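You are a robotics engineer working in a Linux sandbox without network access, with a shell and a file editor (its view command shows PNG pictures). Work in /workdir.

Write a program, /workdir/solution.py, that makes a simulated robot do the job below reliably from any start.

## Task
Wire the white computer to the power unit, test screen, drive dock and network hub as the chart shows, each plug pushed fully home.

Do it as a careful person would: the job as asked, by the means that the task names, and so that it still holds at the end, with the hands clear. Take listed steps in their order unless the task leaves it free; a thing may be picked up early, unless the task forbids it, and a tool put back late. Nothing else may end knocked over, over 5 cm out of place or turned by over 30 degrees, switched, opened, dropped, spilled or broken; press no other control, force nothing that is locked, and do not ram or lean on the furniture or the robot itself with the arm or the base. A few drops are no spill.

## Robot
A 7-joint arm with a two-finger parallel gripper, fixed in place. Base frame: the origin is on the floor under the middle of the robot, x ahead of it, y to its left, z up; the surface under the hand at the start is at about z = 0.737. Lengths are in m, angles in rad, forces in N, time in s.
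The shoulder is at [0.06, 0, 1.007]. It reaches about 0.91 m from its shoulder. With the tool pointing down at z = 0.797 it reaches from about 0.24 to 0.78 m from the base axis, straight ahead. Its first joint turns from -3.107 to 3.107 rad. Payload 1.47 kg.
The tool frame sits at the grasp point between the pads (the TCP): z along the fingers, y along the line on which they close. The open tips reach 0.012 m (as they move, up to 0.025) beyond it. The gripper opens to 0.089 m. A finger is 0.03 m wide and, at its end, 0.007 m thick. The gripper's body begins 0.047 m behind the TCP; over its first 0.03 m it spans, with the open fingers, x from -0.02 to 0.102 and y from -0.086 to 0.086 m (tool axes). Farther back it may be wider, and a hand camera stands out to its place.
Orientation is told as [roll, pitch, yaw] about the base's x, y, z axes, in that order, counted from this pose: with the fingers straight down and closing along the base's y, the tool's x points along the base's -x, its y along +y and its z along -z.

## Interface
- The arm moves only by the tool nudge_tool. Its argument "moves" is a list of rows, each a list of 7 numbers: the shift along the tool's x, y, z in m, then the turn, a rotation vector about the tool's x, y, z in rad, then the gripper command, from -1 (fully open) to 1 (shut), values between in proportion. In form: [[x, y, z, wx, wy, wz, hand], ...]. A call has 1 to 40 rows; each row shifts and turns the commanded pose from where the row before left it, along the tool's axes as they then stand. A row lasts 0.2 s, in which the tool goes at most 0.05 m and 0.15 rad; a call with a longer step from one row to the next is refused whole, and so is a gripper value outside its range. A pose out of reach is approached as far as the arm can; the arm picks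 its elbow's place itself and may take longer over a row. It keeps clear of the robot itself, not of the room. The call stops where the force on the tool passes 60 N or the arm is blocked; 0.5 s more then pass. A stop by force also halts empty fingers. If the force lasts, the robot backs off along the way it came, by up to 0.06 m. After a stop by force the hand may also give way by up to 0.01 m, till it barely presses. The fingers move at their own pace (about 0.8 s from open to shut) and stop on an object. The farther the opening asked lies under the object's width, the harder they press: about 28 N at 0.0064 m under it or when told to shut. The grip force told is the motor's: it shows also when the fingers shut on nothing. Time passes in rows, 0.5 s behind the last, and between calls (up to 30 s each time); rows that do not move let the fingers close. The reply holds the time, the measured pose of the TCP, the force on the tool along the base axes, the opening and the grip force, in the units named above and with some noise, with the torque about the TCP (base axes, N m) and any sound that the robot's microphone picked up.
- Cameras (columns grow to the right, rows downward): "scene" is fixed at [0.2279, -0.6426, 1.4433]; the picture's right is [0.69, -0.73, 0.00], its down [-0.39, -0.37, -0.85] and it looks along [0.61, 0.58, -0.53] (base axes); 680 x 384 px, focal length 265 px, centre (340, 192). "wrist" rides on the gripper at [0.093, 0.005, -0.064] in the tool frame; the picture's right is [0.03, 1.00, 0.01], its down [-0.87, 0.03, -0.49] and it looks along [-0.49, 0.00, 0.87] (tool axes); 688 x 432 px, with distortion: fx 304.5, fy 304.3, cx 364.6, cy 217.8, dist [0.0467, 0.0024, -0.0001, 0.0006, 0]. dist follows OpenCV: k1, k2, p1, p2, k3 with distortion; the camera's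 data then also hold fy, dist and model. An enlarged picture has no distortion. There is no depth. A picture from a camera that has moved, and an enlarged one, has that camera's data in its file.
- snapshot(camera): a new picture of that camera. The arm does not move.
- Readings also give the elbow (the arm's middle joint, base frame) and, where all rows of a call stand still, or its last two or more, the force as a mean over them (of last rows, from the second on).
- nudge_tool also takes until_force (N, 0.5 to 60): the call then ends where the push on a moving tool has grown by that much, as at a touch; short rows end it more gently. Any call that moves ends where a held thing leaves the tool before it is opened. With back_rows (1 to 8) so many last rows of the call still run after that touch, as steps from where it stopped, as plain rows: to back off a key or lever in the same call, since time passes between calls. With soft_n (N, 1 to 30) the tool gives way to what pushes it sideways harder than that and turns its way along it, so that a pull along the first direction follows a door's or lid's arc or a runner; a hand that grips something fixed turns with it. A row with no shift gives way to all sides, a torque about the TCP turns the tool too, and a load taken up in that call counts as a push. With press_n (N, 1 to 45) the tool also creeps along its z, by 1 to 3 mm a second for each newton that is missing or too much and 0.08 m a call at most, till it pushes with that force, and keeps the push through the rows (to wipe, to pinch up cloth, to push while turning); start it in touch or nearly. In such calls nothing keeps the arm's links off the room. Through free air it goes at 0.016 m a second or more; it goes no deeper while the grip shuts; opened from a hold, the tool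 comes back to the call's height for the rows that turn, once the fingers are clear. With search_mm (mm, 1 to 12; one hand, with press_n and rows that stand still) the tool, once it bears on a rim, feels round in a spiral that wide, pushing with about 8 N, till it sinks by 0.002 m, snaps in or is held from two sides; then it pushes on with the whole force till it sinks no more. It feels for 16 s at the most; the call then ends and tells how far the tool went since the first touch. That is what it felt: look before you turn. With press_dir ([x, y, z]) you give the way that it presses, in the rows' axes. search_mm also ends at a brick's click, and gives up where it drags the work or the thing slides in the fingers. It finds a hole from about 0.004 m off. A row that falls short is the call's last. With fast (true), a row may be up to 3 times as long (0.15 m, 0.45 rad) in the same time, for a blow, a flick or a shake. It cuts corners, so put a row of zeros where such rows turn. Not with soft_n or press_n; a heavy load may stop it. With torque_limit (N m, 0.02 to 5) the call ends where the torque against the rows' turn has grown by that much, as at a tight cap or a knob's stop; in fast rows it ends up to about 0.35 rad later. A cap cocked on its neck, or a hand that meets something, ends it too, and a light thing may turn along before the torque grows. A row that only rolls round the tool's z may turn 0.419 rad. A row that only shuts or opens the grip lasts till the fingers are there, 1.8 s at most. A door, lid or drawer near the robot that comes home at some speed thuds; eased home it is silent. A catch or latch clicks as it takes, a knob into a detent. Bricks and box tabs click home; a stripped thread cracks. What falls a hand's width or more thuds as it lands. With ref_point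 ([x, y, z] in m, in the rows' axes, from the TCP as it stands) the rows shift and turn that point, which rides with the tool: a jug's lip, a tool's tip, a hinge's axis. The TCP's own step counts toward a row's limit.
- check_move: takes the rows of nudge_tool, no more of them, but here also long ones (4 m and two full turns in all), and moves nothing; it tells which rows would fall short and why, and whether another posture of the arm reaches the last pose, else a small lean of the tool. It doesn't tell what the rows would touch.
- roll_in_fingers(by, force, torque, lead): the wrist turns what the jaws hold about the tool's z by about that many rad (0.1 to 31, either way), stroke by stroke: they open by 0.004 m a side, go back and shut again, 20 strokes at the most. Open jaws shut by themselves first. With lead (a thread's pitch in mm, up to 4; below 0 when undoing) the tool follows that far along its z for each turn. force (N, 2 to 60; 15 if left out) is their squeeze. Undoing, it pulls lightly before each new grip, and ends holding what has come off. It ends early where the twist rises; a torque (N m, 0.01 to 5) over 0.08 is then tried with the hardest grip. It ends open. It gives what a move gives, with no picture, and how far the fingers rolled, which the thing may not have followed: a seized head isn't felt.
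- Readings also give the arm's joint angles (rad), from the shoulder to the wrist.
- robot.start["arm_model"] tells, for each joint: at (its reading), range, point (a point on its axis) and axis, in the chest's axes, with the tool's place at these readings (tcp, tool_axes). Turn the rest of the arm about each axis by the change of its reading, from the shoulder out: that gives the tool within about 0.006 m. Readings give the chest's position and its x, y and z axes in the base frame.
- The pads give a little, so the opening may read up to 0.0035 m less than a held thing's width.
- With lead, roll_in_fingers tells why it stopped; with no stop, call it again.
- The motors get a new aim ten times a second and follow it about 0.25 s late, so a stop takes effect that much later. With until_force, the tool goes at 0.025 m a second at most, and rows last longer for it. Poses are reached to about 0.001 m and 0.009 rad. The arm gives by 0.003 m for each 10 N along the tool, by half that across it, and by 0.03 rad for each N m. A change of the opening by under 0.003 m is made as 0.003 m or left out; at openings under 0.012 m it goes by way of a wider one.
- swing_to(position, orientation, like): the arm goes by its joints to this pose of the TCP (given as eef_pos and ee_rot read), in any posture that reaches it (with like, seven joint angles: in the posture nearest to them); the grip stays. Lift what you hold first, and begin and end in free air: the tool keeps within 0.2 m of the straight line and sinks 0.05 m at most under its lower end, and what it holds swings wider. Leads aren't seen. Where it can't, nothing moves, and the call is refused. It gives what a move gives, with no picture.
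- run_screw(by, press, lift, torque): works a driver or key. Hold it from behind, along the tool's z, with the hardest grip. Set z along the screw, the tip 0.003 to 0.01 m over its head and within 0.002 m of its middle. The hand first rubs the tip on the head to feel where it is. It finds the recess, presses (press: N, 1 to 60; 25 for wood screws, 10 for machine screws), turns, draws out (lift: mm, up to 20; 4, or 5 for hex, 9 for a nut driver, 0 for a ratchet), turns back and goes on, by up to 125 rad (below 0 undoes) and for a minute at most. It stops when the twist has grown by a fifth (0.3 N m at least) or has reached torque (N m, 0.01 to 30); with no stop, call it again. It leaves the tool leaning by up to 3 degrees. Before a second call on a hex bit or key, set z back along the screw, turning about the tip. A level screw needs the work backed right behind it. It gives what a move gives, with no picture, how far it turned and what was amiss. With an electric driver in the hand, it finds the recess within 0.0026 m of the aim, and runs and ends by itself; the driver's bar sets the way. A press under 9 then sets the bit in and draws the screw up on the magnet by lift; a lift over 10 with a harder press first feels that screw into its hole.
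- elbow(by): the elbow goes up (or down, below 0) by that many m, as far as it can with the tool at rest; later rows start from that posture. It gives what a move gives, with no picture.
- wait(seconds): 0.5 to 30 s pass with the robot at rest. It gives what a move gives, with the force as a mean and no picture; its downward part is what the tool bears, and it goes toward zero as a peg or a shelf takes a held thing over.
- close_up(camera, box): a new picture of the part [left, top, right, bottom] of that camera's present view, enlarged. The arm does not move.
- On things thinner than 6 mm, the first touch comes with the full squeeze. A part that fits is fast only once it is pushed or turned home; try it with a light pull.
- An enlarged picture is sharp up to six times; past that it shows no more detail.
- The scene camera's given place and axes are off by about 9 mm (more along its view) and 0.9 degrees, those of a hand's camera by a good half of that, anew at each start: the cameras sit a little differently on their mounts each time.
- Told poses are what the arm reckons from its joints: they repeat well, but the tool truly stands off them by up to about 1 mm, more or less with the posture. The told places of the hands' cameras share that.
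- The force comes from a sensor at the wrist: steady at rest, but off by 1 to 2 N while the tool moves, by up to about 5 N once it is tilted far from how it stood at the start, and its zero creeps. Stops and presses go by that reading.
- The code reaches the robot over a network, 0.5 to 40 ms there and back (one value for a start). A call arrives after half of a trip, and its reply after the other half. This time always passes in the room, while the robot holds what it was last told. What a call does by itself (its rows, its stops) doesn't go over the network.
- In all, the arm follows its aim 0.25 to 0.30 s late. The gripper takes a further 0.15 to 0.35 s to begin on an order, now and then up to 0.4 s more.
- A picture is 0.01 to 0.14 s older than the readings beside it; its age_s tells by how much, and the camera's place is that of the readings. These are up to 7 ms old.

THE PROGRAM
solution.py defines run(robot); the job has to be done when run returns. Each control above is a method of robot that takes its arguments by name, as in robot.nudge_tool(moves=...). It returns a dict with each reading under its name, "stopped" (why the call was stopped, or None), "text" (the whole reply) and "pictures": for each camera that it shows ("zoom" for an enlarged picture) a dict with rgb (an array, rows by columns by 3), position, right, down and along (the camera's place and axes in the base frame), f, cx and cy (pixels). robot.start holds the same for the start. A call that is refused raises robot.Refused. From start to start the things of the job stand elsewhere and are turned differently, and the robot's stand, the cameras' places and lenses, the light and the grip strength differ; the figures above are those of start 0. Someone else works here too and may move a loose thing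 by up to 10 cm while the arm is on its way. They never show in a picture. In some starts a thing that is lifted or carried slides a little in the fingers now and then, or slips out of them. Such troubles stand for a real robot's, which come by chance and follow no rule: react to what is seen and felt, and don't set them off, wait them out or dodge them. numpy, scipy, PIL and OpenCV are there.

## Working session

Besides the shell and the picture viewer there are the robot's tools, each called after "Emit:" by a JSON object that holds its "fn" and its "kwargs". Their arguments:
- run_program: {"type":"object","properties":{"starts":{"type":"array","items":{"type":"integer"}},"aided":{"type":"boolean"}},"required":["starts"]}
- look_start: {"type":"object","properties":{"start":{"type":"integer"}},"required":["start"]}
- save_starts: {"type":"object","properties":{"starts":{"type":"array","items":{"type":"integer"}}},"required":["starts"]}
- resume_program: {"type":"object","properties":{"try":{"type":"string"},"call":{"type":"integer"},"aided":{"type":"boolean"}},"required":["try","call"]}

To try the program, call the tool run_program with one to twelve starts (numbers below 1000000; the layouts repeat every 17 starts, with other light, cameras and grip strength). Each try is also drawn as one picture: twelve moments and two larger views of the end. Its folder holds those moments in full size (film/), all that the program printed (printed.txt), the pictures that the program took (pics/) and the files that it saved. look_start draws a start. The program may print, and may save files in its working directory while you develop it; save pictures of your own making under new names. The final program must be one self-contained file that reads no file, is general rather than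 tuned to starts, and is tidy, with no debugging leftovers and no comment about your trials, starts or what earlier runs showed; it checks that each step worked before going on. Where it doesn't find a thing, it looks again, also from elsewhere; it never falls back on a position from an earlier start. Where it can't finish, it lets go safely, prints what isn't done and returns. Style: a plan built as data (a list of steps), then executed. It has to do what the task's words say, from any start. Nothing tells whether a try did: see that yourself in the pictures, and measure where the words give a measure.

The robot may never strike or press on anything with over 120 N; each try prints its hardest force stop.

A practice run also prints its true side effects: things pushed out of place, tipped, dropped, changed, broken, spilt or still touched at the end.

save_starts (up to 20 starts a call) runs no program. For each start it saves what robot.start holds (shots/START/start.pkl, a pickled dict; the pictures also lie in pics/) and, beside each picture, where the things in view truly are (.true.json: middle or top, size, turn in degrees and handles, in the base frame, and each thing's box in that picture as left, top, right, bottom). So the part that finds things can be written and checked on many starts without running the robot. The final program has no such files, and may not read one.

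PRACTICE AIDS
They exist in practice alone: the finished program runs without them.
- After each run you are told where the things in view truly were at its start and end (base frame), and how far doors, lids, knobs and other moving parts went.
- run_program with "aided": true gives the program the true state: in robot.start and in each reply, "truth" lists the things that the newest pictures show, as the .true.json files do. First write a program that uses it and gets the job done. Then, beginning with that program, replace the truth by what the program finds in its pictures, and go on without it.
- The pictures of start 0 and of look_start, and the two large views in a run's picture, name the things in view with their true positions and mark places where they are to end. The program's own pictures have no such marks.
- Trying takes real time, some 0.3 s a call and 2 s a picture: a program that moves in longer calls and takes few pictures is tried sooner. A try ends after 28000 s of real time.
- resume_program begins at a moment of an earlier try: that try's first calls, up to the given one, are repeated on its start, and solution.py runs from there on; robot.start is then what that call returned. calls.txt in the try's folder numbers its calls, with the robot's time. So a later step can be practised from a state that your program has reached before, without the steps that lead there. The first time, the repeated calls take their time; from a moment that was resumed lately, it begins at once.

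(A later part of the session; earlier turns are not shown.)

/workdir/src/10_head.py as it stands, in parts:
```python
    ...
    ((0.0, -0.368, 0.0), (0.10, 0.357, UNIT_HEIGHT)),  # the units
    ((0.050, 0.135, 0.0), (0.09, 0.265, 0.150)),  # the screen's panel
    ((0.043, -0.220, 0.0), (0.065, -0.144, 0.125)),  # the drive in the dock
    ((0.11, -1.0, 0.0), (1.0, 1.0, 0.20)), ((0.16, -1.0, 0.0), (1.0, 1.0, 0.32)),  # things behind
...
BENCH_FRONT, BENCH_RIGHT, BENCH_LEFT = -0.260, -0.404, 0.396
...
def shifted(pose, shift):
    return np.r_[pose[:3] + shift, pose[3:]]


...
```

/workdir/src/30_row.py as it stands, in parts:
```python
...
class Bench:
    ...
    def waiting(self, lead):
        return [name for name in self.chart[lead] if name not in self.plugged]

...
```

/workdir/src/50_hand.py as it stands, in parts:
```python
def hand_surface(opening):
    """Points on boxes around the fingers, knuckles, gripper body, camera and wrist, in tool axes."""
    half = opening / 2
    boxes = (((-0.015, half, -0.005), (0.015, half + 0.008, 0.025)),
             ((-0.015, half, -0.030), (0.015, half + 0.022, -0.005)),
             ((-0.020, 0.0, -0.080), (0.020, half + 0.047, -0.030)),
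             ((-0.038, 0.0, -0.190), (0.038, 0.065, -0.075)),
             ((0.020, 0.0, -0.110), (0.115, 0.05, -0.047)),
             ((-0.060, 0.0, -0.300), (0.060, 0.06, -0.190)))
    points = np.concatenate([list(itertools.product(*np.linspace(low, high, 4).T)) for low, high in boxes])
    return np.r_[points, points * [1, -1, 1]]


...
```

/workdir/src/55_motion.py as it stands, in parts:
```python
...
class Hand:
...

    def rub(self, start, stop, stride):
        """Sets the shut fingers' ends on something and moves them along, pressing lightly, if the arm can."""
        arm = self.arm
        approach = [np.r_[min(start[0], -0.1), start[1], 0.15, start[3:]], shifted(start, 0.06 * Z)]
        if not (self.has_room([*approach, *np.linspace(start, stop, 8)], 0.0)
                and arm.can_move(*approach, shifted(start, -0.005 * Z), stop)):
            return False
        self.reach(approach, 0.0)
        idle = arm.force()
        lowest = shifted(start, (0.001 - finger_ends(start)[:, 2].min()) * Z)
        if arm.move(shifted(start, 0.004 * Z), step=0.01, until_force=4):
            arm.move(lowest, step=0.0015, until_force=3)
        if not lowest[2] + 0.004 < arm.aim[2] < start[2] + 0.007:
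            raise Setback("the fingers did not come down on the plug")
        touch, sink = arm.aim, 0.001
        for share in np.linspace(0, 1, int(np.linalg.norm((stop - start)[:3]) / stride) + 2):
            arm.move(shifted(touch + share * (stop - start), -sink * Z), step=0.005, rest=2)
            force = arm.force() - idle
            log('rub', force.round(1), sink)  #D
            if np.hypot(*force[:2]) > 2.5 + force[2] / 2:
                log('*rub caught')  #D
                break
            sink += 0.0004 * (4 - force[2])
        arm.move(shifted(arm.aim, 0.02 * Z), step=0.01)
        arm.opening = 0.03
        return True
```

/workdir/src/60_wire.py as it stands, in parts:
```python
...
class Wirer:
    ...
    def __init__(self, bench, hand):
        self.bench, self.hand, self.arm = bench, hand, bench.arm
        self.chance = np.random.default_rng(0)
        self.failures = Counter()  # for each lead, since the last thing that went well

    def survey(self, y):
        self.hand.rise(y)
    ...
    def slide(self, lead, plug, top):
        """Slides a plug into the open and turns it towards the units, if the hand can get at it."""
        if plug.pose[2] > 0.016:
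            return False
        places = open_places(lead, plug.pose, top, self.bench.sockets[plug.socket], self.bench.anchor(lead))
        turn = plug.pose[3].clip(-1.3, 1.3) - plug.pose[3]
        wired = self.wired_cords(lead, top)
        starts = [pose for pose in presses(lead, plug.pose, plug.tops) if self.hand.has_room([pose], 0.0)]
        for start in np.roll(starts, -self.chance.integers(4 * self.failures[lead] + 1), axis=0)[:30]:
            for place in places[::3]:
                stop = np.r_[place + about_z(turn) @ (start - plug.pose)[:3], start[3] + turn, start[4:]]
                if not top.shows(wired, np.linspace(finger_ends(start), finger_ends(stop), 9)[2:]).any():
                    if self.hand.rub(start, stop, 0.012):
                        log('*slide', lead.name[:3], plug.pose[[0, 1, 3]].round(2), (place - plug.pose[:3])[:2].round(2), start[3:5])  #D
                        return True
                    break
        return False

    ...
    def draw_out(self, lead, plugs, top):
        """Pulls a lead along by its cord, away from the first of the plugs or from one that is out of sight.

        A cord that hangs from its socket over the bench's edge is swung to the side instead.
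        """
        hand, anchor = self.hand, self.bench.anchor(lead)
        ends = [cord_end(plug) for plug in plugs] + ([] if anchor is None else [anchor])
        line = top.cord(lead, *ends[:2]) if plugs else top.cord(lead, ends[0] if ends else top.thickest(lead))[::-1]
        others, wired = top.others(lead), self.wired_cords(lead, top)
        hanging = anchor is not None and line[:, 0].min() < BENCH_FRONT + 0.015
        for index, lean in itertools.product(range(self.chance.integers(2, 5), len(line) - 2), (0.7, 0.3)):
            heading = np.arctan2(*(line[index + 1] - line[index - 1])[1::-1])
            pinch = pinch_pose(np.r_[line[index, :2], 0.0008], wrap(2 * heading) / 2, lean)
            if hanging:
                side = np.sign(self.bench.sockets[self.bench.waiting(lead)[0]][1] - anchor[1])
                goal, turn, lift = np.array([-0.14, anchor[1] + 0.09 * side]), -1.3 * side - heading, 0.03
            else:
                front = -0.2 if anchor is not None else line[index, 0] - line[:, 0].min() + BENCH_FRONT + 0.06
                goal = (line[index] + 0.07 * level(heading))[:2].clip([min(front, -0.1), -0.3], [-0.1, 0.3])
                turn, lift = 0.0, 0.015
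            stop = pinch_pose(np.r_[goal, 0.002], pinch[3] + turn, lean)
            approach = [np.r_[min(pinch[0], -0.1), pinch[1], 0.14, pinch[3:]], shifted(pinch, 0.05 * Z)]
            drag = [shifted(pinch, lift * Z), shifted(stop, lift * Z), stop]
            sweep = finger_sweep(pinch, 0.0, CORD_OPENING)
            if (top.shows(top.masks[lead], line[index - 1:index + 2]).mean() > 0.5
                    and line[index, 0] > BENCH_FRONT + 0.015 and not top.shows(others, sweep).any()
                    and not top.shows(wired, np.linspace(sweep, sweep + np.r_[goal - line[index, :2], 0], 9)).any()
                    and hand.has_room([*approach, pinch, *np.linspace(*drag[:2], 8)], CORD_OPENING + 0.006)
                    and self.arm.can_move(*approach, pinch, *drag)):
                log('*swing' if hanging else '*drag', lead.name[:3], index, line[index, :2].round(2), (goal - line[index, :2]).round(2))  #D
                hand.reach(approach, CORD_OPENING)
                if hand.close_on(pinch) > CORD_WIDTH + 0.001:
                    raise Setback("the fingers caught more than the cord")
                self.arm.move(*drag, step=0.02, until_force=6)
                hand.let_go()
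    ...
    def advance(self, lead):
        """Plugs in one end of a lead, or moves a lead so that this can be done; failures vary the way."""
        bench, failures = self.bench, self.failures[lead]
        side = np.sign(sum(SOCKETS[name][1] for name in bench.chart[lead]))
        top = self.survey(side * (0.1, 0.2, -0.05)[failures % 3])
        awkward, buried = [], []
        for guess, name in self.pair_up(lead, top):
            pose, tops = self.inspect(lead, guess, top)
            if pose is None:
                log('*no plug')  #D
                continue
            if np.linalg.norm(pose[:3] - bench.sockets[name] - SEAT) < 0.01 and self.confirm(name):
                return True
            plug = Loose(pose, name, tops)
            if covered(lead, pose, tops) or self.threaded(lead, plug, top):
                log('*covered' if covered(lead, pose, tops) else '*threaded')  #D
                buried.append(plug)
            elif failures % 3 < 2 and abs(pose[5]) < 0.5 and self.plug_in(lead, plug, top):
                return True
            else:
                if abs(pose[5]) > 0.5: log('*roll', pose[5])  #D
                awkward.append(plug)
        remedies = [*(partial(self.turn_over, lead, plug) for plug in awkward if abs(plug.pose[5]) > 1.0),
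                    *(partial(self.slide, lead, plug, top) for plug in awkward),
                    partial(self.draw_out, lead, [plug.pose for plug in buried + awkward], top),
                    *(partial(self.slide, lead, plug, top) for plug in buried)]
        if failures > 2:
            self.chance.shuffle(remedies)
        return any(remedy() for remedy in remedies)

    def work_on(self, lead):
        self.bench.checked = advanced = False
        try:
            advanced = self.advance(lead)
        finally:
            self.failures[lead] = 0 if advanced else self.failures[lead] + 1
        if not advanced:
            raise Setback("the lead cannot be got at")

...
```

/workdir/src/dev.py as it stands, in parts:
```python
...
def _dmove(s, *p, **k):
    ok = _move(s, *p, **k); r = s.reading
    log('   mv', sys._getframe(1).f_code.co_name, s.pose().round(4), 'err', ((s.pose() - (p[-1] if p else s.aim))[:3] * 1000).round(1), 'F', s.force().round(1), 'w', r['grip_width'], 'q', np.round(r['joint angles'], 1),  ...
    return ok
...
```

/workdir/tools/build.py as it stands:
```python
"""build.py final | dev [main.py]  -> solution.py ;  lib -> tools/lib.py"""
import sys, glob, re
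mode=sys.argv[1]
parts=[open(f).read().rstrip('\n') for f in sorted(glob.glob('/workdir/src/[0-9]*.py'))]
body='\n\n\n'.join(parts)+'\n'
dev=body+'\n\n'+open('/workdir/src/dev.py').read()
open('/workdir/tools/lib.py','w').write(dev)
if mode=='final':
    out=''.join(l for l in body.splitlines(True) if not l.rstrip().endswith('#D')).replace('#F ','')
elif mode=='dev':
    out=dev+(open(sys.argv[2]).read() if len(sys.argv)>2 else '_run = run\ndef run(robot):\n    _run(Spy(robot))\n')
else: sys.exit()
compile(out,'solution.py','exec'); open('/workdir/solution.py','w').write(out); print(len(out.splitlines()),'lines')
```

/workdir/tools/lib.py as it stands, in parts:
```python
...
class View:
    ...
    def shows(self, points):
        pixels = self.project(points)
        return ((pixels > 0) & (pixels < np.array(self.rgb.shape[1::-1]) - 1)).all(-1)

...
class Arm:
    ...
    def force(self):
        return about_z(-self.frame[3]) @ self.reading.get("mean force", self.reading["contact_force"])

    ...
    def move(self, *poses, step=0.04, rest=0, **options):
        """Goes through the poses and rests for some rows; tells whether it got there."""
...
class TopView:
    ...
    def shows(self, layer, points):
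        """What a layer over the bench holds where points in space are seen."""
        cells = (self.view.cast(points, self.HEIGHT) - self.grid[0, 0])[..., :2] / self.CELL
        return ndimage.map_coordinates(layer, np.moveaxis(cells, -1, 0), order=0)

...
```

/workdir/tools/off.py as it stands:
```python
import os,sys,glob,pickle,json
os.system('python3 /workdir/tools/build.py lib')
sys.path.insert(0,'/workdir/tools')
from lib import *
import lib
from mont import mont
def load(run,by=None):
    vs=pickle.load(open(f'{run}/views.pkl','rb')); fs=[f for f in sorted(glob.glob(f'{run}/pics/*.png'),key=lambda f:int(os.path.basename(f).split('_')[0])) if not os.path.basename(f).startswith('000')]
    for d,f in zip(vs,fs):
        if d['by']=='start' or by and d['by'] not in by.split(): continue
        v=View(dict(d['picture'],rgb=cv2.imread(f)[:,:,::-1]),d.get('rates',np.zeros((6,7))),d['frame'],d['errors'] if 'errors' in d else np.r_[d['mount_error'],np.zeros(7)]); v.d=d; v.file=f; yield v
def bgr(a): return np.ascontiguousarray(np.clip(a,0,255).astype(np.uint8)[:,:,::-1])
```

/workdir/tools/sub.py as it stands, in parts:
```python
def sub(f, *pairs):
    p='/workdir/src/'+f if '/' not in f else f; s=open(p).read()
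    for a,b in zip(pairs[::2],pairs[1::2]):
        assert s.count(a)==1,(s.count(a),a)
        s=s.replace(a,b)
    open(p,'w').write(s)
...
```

View /workdir/view/m.png

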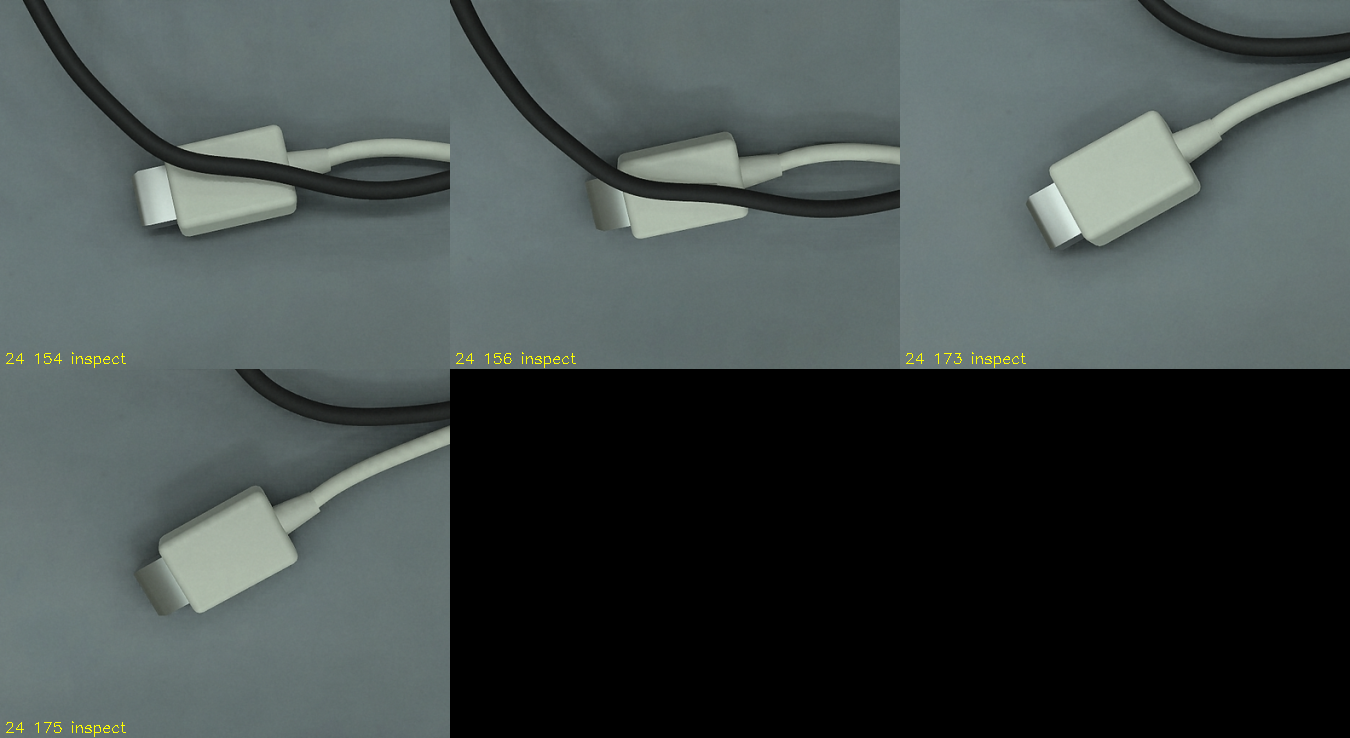

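```bash
cd /workdir && cat tools/resume.py && sed -i "s/str(r\['stopped'\])\[:70\]/str(r['stopped'])[:70 + 300 * ('passed' in str(r['stopped']))]/" src/dev.py && tools/py - <<'E'
import pickle,numpy as np
s=pickle.load(open('shots/0/start.pkl','rb'));m=s['arm_model']
A=np.array(m['tool_axes']);t=np.array(m['tcp'])
for p,a,r in zip(m['point'],m['axis'],m['range']): print((A@(np.array(p)-t)).round(3),(A@np.array(a)).round(2),r)
E
```

```text
"""resume.py RUN CALL [python statement] : dev build that goes on from a survey's first picture (CALL)"""
import sys,pickle,os,base64
run,call=sys.argv[1],int(sys.argv[2])
vs=pickle.load(open(run+'/views.pkl','rb')); d=[v for v in vs if v['call']==call][0]
st=pickle.load(open('/workdir/shots/15/start.pkl','rb'))
state={k:d[k] for k in ('frame','errors','mount','sockets','plugged','aim','opening')}; state['lens']=vs[0]['picture']; state['model']=st['arm_model']
open('/tmp/main.py','w').write(f'''
import base64
S=pickle.loads(base64.b64decode({base64.b64encode(pickle.dumps(state))!r}))
def run(robot):
    {sys.argv[3] if len(sys.argv)>3 else 'pass'}
    robot=Spy(robot); st=dict(robot.nudge_tool(moves=[[0]*6+[1-2*S['opening']/FULL_OPENING]])); st['arm_model']=robot.start.get('arm_model',S['model'])
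    st['pictures']=robot.snapshot(camera='wrist')['pictures']; robot.start=st
    DEV['views'].append(dict(by='start',call=0))
    arm=Arm(robot); arm.frame,arm.errors,arm.mount,arm.aim,arm.opening=[S[k] for k in ('frame','errors','mount','aim','opening')]
    bench=Bench(arm); bench.sockets,bench.plugged,bench.located=S['sockets'],S['plugged'],True
    bench.chart={{BLACK:['power 19 V','computer 19 V'],WHITE:['screen VIDEO','computer VIDEO'],BLUE:['computer USB 2','dock USB'],YELLOW:['computer NET','hub B']}}
    hand=Hand(bench)
    for step in make_plan(bench,hand)[:6]: execute(step._replace(tries=DEV.get('tries',5)),hand)
    Wirer(bench,hand).survey(0.0); print(len(bench.plugged),'plugged')
''')
os.system('python3 /workdir/tools/build.py dev /tmp/main.py')
[ 0.408 -0.256  0.105] [-0. -0. -1.] [-3.05433, 3.05433]
[ 0.408 -0.256  0.105] [ 0.44  0.9  -0.  ] [-2.02458, 2.05949]
[ 0.401 -0.253 -0.188] [-0.02  0.01 -1.  ] [-3.05433, 3.05433]
[ 0.357 -0.225 -0.187] [ 0.53  0.85 -0.  ] [-0.05236, 3.15905]
[ 0.064 -0.041 -0.247] [-0.84  0.53  0.05] [-3.05433, 3.05433]
[ 0.064 -0.041 -0.247] [0.53 0.84 0.  ] [-1.65806, 3.10669]
[-0.   -0.   -0.15] [-0.  0.  1.] [-3.05433, 3.05433]
```

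```bash
cd /workdir && python3 tools/resume.py runs/025_start24 151 "DEV['tries']=1; globals()['LEADS0']=LEADS" && sed -i "s/make_plan(bench,hand)\[:6\]/make_plan(bench,hand)[:4]/" solution.py
```

```text
1461 lines
```

Emit:
{"fn": "resume_program", "kwargs": {"try": "025_start24", "call": 150, "aided": true}}

```text
start 24: the program ran to its end; ended at 238 s after 25 calls; force stops 0; side effects: none; picture: runs/026_start24/film.png
truly, at the start (base frame, m): black lead middle [0.464, 0.374, 0.75]; black plug middle [0.408, 0.563, 0.753], turned 27.0 degrees; black plug middle [0.454, 0.18, 0.753], turned 168.0 degrees; yellow lead middle [0.556, 0.205, 0.752]; yellow plug middle [0.618, 0.386, 0.753], turned -2.0 degrees; yellow plug middle [0.433, 0.06, 0.753], turned 142.0 degrees; white lead middle [0.549, 0.33, 0.75]; white plug middle [0.494, 0.485, 0.752], turned 20.0 degrees; white plug middle [0.606, 0.176, 0.752], turned -160.0 degrees; blue lead middle [0.593, 0.136, 0.75]; blue plug middle [0.585, 0.295, 0.753], turned -2.0 degrees; blue plug middle [0.611, -0.022, 0.752], turned -173.0 degrees
truly, at the end (base frame, m): black lead middle [0.533, 0.425, 0.767]; black plug middle [0.613, 0.54, 0.782], turned -82.0 degrees; black plug middle [0.634, 0.314, 0.783], turned -85.0 degrees; yellow lead middle [0.515, 0.233, 0.754]; yellow plug middle [0.614, 0.401, 0.754], turned -34.0 degrees; yellow plug middle [0.431, 0.057, 0.753], turned 167.0 degrees; white lead middle [0.538, 0.365, 0.758]; white plug middle [0.466, 0.508, 0.752], turned 25.0 degrees; white plug middle [0.637, 0.27, 0.783], turned -85.0 degrees; blue lead middle [0.579, 0.153, 0.75]; blue plug middle [0.543, 0.308, 0.752], turned 18.0 degrees; blue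 plug middle [0.606, -0.005, 0.752], turned -169.0 degrees
3 plugged
```

```bash
cd /workdir && grep -E "rub|slide" runs/026_*/log.txt | sed -E 's/ +/ /g; s/q \[[^]]*\]//' | cut -c1-500
```

```text
[13 218.3] mv rub [-0.1376 0.2685 0.0414 -1.2505 0.0255 0.0045] err [-0.1 -0.1 0.9] F [ 0.1 -0.3 0. ] w 0.0  
[14 220.8] mv rub [-0.1367 0.2689 0.0329 -1.2505 0.0275 0.0045] err [0.8 0.3 6.5] F [ 0.2 -0.2 1.3] w 0.0  STOP stopped in row 10: the force on the tool changed by as much as was ask 
[15 221.9] mv rub [-0.1368 0.2688 0.0328 -1.2505 0.0255 0.0045] err [-0. -0.1 0.9] F [ 0.2 -0.4 1.8] w 0.0  
[15 221.9] rub [-0.2 -0.4 2.2] 0.001
[16 223.4] mv rub [-0.1457 0.2712 0.0325 -1.3975 0.0276 0.0044] err [ 1. -1. 1.3] F [ 2.9 -0.2 2.9] w 0.0  
[16 223.4] rub [ 2.5 -0.2 3.2] 0.0017
[17 225.0] mv rub [-0.1548 0.2745 0.0326 -1.5414 0.0297 0.0064] err [ 1.7 -1.1 1.7] F [ 2.9 -1.2 2.8] w 0.0  
[17 225.0] rub [ 2.5 -1.2 3.1] 0.0021
[18 226.5] mv rub [-0.1653 0.2776 0.0323 -1.6882 0.0298 0.0093] err [ 1.1 -1.4 1.8] F [ 2. -2.1 3.7] w 0.0  
[18 226.5] rub [ 1.6 -2.1 4. ] 0.0024
[19 227.7] mv rub [-0.167 0.2784 0.0496 -1.6844 0.0298 0.0043] err [-0.6 -0.5 -0.9] F [ 0.1 -0.1 -0.6] w 0.0  
[19 227.7] *slide whi [-0.14 0.27 1.73] [-0.03 0.01] [-1.25 0.03]
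```

```bash
cd /workdir && grep -E "loose" runs/025_start19/log.txt | sed -E 's/ +/ /g;s/array//g' | cut -c1-100 | sed -n '4,20p'; cat tools/tops.py | head -20
```

```text
[153 210.9] loose [(0.96, ([-0.133, 0.094, -0.785]))]
[171 240.9] loose []
[184 263.5] loose []
[197 285.7] loose []
[210 307.4] loose []
[214 311.5] loose [(0.58, ([-0.028, 0.218, 2.749]))]
[230 337.0] loose []
[244 361.7] loose []
[258 385.1] loose []
[271 409.4] loose [(1.23, ([-0.141, -0.248, -2.094])), (1.22, ([-0.055, 0.054, 1.571]))]
[311 464.1] loose [(1.22, ([-0.087, 0.045, 1.047]))]
[351 521.0] loose [(1.24, ([-0.105, 0.136, 1.178])), (1.21, ([-0.236, -0.231, -1.833]))]
[392 579.7] loose [(1.23, ([-0.082, 0.022, 1.178]))]
[452 668.6] loose []
[466 704.5] loose [(1.11, ([-0.168, 0.012, -1.309]))]
"""tops.py COLS WIDTH run[:call,...|all|a-b]... -> view/m.png of rectified surveys (default: the last). env YR=lo,hi crops"""
from off import *
ims=[];names=[]
lo,hi=map(float,os.environ.get('YR','-.43,.43').split(','))
for a in sys.argv[3:]:
    run,_,idx=a.partition(':'); vs=list(load(run,'survey')); pairs=list(zip(vs[::2],vs[1::2]))
    if idx=='all': sel=range(len(pairs))
    elif '-' in idx: f,t=map(int,idx.split('-')); sel=[k for k,p in enumerate(pairs) if f<=p[0].d['call']<=t]
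    elif idx: sel=[max(k for k,p in enumerate(pairs) if p[0].d['call']<=int(x)) for x in idx.split(',')]
    else: sel=[-1]
    for i in sel:
        g=sheet(0.004*Z,-X,-Y,ticks(-.015,.275,.001),ticks(-hi,-lo,.001)); out=np.zeros(g.shape)
        for v in pairs[i]: m=v.shows(g); out[m]=v.sample(g)[m]
        ims.append(bgr(out)); names.append(run.split('start')[-1]+f" @{v.d['call']}")
mont(ims,int(sys.argv[1]),'/workdir/view/m.png',names,w=int(sys.argv[2]))
```

```bash
cd /workdir && YR=-0.05,0.41 tools/py tools/tops.py 3 480 runs/025_start19:153,171,184,230,452,466
```

```text
(no output)
```

View /workdir/view/m.png

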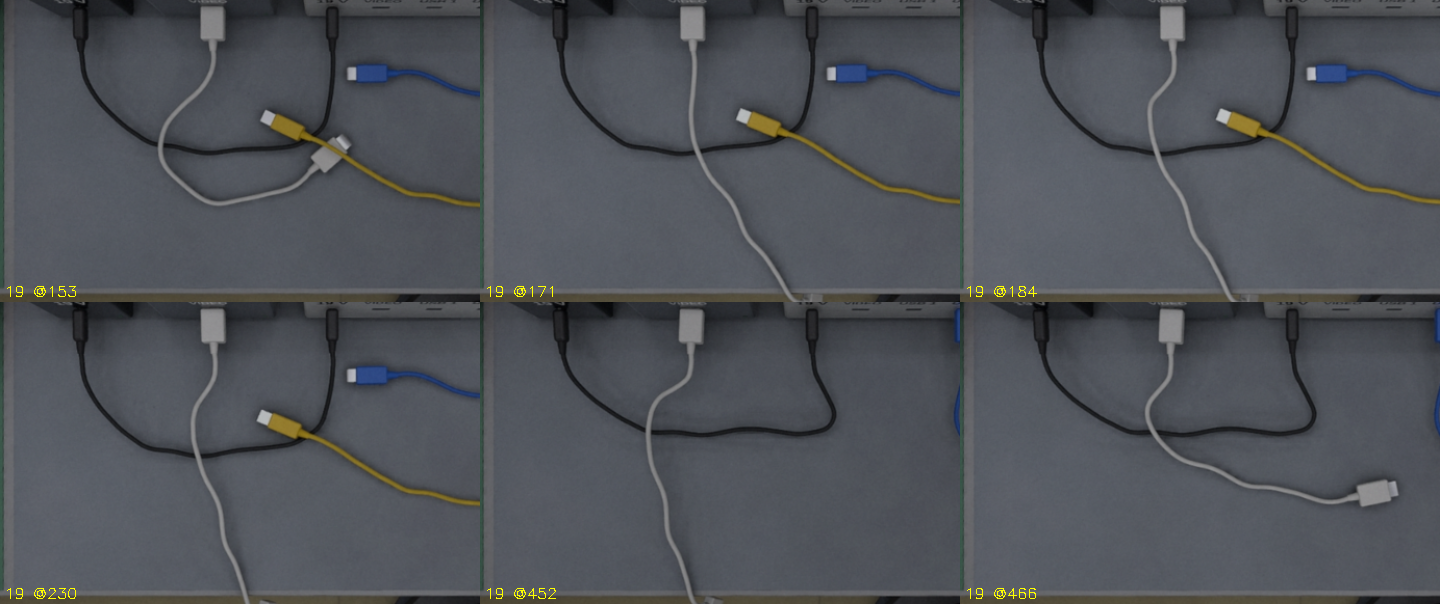

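```bash
cd /workdir && tools/py - <<'E'
from sub import *
sub('src/55_motion.py','''            arm.move(shifted(touch + share * (stop - start), -sink * Z), step=0.005, rest=2)
''','''            moved = arm.move(shifted(touch + share * (stop - start), -sink * Z), step=0.0015, until_force=8, rest=2)
''','''            if np.hypot(*force[:2]) > 2.5 + force[2] / 2:''','''            if not moved or np.hypot(*force[:2]) > 2.5 + force[2] / 2:''',
'''def rub(self, start, stop, stride):''','''def rub(self, start, stop):''',"/ stride) + 2)","/ 0.012) + 2)")
sub('src/50_hand.py','((-0.060, 0.0, -0.300), (0.060, 0.06, -0.190)))','((-0.120, 0.0, -0.300), (0.120, 0.09, -0.200)))')
sub('src/10_head.py','((0.043, -0.220, 0.0), (0.065, -0.144, 0.125))','((0.043, -0.220, 0.0), (0.11, -0.144, 0.125))','((0.050, 0.135, 0.0), (0.09, 0.265, 0.150))','((0.050, 0.135, 0.0), (0.11, 0.265, 0.150))')
sub('src/60_wire.py','self.hand.rub(start, stop, 0.012)','self.hand.rub(start, stop)',
'line[:, 0].min() < BENCH_FRONT + 0.015\n','line[:, 0].min() < BENCH_FRONT + (0.015 if plugs else 0.06)\n',
'''                    and line[index, 0] > BENCH_FRONT + 0.015 and not top.shows(others, sweep).any()
''','''                    and line[index, 0] > BENCH_FRONT + 0.015 and np.linalg.norm(goal - line[index, :2]) > 0.025
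                    and not top.shows(others, sweep).any()
''',
'''        self.failures = Counter()  # for each lead, since the last thing that went well
''','''        self.failures = Counter()  # for each lead, since the last thing that went well
        self.attempts = Counter()  # for each lead, since a plug of it last went in
''',
'self.chance.integers(4 * self.failures[lead] + 1)','self.chance.integers(4 * self.attempts[lead] + 1)',
'        if failures > 2:\n','        if self.attempts[lead] > 3:\n',
'''        self.bench.checked = advanced = False
''','''        waiting = self.bench.waiting(lead)
        self.bench.checked = advanced = False
''',
'''self.failures[lead] + 1
''','''self.failures[lead] + 1
            self.attempts[lead] = self.attempts[lead] + 1 if waiting == self.bench.waiting(lead) else 0
''')
E
python3 tools/build.py dev; cat src/30_row.py
```

```text
1454 lines
def match_row(view):
    """Finds the line on which the units' faces stand by their colours; gives score, place and turn."""
    cell = 0.004
    xs, ys = ticks(-0.038, 0.046, cell), ticks(-0.39, 0.36, cell)
    pattern = np.zeros((len(xs), len(ys), 3), np.float32)
    for _, right, left, colour in UNITS:
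        pattern[np.ix_(xs > 0, (ys > right) & (ys < left))] = np.log(colour)
    opponents = np.float32([[0.2, 1, 0.5], [0.2, -1, 0.5], [0.2, 0, -1]])
    pattern = pattern @ opponents
    best = (-1.0, None, 0.0)
    for turn in ticks(-0.7, 0.7, 0.02):
        grid = sheet(view.place * [1, 1, 0], level(turn), level(turn + np.pi / 2),
                     ticks(-0.2, 0.55, cell), ticks(-0.75, 0.75, cell))
        plan = np.log(view.sample(grid) + 25) @ opponents
        shown = view.shows(grid)
        plan[~shown] = np.median(plan[shown], axis=0)
        _, score, _, (column, row) = cv2.minMaxLoc(cv2.matchTemplate(plan, pattern, cv2.TM_CCOEFF_NORMED))
        if score > best[0]:
            best = (score, grid[row, column] - about_z(turn) @ [xs[0], ys[0], 0], turn)
    return best


def socket_likeness(view, place, lead, cell, margin):
    """How well an empty socket, a dark hole with a rim, fits the face at each cell around a place."""
    width, height = lead.hole
    across, down = np.meshgrid(*[around(size / 2 + 0.0035, cell) for size in lead.hole])
    outside = (np.hypot(across, down) - width / 2 if width == height
               else np.maximum(abs(across) - width / 2, abs(down) - height / 2))
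    soft = max(0.0003, 1.5 * view.pixel_size(place))
    hole = np.clip(0.5 - outside / soft, 0, 1)
    rim = np.clip(0.5 - (outside - 0.0008) / soft, 0, 1) - hole
    shapes = [np.float32(shape - shape.mean()) for shape in (hole, rim)]
    unmix = np.linalg.inv([[(one * other).sum() for one in shapes] for other in shapes])
    rows, columns = (around(cell * (count // 2 + margin), cell) for count in hole.shape)
    face = view.sample(sheet(place, -Z, -Y, rows, columns))
    window = np.ones(hole.shape, np.float32)
    explained = spread = tones = 0
    for channel in cv2.split(cv2.GaussianBlur(face - face.mean((0, 1)), (0, 0), 0.8)):
        sums = np.stack([cv2.matchTemplate(channel, shape, cv2.TM_CCORR) for shape in shapes], -1)
        tones = tones + sums @ unmix
        explained = explained + (sums @ unmix * sums).sum(-1)
        spread = (spread + cv2.matchTemplate(channel ** 2, window, cv2.TM_CCORR) + 2 * window.size
                  - cv2.matchTemplate(channel, window, cv2.TM_CCORR) ** 2 / window.size)
    return explained / spread * (tones[..., 1] > tones[..., 0])


def match_sockets(view, places, reach, slack=0.0):
    """The common shift along the face at which the named sockets are seen within some slack, or None."""
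    cell = max(0.00015, reach / 100)
    margin = round(reach / cell)
    scores = [socket_likeness(view, place, SOCKETS[name][0], cell, margin) for name, place in places.items()]
    score = np.mean([ndimage.maximum_filter(each, 1 + 2 * round(slack / cell)) for each in scores], axis=0)
    down, right = np.array(np.unravel_index(score.argmax(), score.shape)) - margin
    LAST['socket'] = score.max()  #D
    if score.max() < 0.55 or max(abs(down), abs(right)) == margin:
        return None
    return -cell * (down * Z + right * Y)


class Bench:
    """What is known of the work place."""

    def __init__(self, arm):
        self.arm = arm
        self.sockets = {name: np.array([0.0, y, SOCKET_HEIGHT]) for name, (_, y) in SOCKETS.items()}
        self.chart = {}  # the left and the right socket of each lead
        self.plugged = set()
        self.located = self.checked = False

    def waiting(self, lead):
        return [name for name in self.chart[lead] if name not in self.plugged]

    def is_wired(self, lead):
        return lead in self.chart and not self.waiting(lead)

    def anchor(self, lead):
        """Where the cord leaves a plugged end of the lead; None if both ends are loose."""
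        return next((self.sockets[name] - (PLUG_LENGTH + RELIEF_LENGTH) * X
                     for name in self.chart[lead] if name in self.plugged), None)

    def locate(self):
        self.find_units()
        self.measure_sockets()
        self.located = True

    def find_units(self):
        """Sets the bench frame roughly, from pictures taken high above."""
        arm = self.arm
        arm.unwind()
        arm.opening = 0.03
        for x, y, heading in ((0.40, 0.2, 0.1), (0.42, -0.05, -0.1), (0.30, 0.35, 0.5), (0.35, -0.25, -0.5)):
            arm.set_frame(np.array([0.0, 0.0, ROUGH_BENCH_HEIGHT, 0.0]))
            pose = np.array([x, y, 0.42, heading, 0.65, 0.0])
            for _ in range(2):
                arm.swing(pose)
                score, place, turn = match_row(arm.look())
                log('row', score, place, turn)  #D
                if score < 0.45:
                    break
                arm.set_frame(arm.frame + np.r_[about_z(arm.frame[3]) @ place, turn])
                pose = np.array([-0.27, 0.0, 0.36, 0.0, 0.85, 0.0])
            else:
                view = arm.look(SOCKET_HEIGHT * Z, 0.32)
                shift = match_sockets(view, {name: place for name, place in self.sockets.items()
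                                             if name.startswith("computer")}, 0.06, slack=0.003)
                log('coarse', shift, LAST['socket'])  #D
                if shift is not None:
                    place = view.cast(SOCKET_HEIGHT * Z + shift, SOCKET_HEIGHT) - SOCKET_HEIGHT * Z
                    arm.set_frame(arm.frame + np.r_[about_z(arm.frame[3]) @ place, 0.0])
                    return
        raise Setback("the row of units was not found")

    def socket_view(self, y, distance, heading, dip, lean, width):
        """Looks at the faces around y, from a direction that dips below the level."""
        target = np.array([0.0, y, SOCKET_HEIGHT])
        pose = np.r_[target - distance * (np.cos(dip) * level(heading) - np.sin(dip) * Z), heading, lean, 0.0]
        self.arm.move(shifted(pose, pose[:3] - self.arm.camera(pose)[0]), rest=2)
        return self.arm.look(target, width)

    def measure_sockets(self):
        """Fits the bench frame, the sockets' places and the robot's own errors to views from many sides."""
        arm = self.arm
        stations = ((0.0, 0.42, 0.0, 0.95, 0.80, 0.26), (0.26, 0.26, 0.55, 0.95, 0.85, 0.2),
                    (0.0, 0.21, 0.75, 1.00, 0.90, 0.2), (0.0, 0.21, 0.0, 0.90, 1.10, 0.23),
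                    (0.0, 0.22, 0.0, 1.00, 0.60, 0.23), (0.0, 0.21, -0.70, 1.00, 0.90, 0.2),
                    (-0.265, 0.23, -0.40, 0.95, 0.90, 0.22))
        views = [self.socket_view(*station) for station in stations]
        names = list(SOCKETS)
        nominal = np.array([self.sockets[name] for name in names])
        prior = np.r_[arm.frame, arm.errors, nominal.ravel()]
        spread = np.r_[[0.02] * 3, 0.05, [0.005] * 3, [0.008] * 3, [0.002] * 7,
                       [0.0001, 0.0005, 0.0001] * len(names)]

        def adopt(state):
            for view in views:
                view.correct(state[:4], state[4:17])
            return state[17:].reshape(-1, 3)

        def misfit(state):
            places = adopt(state)
            errors = [(view.project(places[index]) - pixel) * view.pixel_size(places[index]) / 0.00012
                      for view, index, pixel in sightings]
            return np.r_[np.ravel(errors), (state - prior) / spread]

        state = prior
        for reach, needed in ((0.02, 5), (0.012, 10), (0.003, 16)):
            sightings = []
            for view, (index, place) in itertools.product(views, enumerate(adopt(state))):
                if view.shows(place + np.outer([-1, 1], [0, 0.011, 0.007])).all():
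                    shift = match_sockets(view, {names[index]: place}, reach)
                    if shift is not None:
                        sightings.append((view, index, view.project(place + shift)))
            if len(sightings) < needed:
                raise Setback("too few sockets were seen")
            state = least_squares(misfit, state, x_scale=spread, loss="soft_l1", f_scale=2.0).x
            errors = abs(misfit(state)[:2 * len(sightings)])
            log('BA', len(sightings), [sum(s[0] is v for s in sightings) for v in views], errors.std() * .12, errors.max() * .12)  #D
        if np.percentile(errors, 80) > 5:
            raise Setback("the views of the sockets do not agree")
        arm.set_frame(state[:4])
        arm.errors = state[4:17]
        self.sockets = dict(zip(names, adopt(state)))
        log('frame', state[:4].round(5).tolist(), 'mount', state[4:17].round(5).tolist(), '\n', ((adopt(state) - nominal).T * 1000).round(2))  #D

    def read_chart(self):
        """Notes the two sockets that the chart joins with each lead."""
        for y, x, height, lean in ((-0.1, -0.14, 0.30, 1.15), (0.05, -0.12, 0.24, 1.3), (-0.2, -0.10, 0.34, 1.05)):
            self.arm.move(np.array([x, y, height, 0.0, lean, 0.0]), rest=1)
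            for view in ((np.array([0.2, y, 0.12]), 0.7), ()):
                drawn = trace_chart(self.arm.look(*view))
                if drawn:
                    self.chart = {lead: drawn.get(lead) or [name for name in SOCKETS if SOCKETS[name][0] == lead]
                                  for lead in LEADS}
                    return
        raise Setback("the chart could not be read")


def trace_chart(view):
    """Reads where the blue and yellow lines end; the other two leads have only two sockets each.

    The chart draws the sockets to scale, with a line running down from each one that is used.
    The inner two of the four uprights have one socket to go to, and so give the scale.
    """
    cell = 0.001
    chart = view.sample(sheet(np.array([0.16, 0.0, 0.0]), np.array([0.34, 0.0, 0.94]), -Y,
                              ticks(0.02, 0.24, cell), ticks(-0.45, 0.45, cell)))
    red, green, blue = cv2.split(np.log(cv2.blur(chart, (1, 3)) + 8))
    tint = (red + green) / 2 - blue
    tint -= ndimage.median_filter(tint, size=(1, 15))
    votes = Counter()
    for line in tint:
        uprights = []
        for lead, stroke in ((BLUE, line < -0.25), (YELLOW, line > 0.25)):
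            runs = ndimage.find_objects(ndimage.label(stroke)[0])
            uprights += [((run.start + run.stop) / 2, lead) for run, in runs if run.stop - run.start > 1]
        uprights.sort()
        for first in range(len(uprights) - 3):
            (usb, net, dock, hub), leads = zip(*uprights[first:first + 4])
            if leads == (BLUE, YELLOW, BLUE, YELLOW) and 0.025 < (dock - net) * cell < 0.08:
                scale = (SOCKETS["dock USB"][1] - SOCKETS["computer NET"][1]) / (dock - net)
                LAST.setdefault('chart', []).append([SOCKETS["computer NET"][1] + (at - net) * scale for at in (usb, hub)] + [dock - net])  #D
                votes[tuple(name for lead, at in ((BLUE, usb), (YELLOW, hub)) for name, (fits, y) in SOCKETS.items()
                            if fits == lead and abs(SOCKETS["computer NET"][1] + (at - net) * scale - y) < 0.018)] += 1
    log('chart', votes, np.median(LAST.pop('chart', [[0]]), axis=0))  #D
    for names, count in votes.most_common(1):
        if len(names) == 2 and count >= max(8, 0.7 * sum(votes.values())):
            return {BLUE: [names[0], "dock USB"], YELLOW: ["computer NET", names[1]]}
    return None
```

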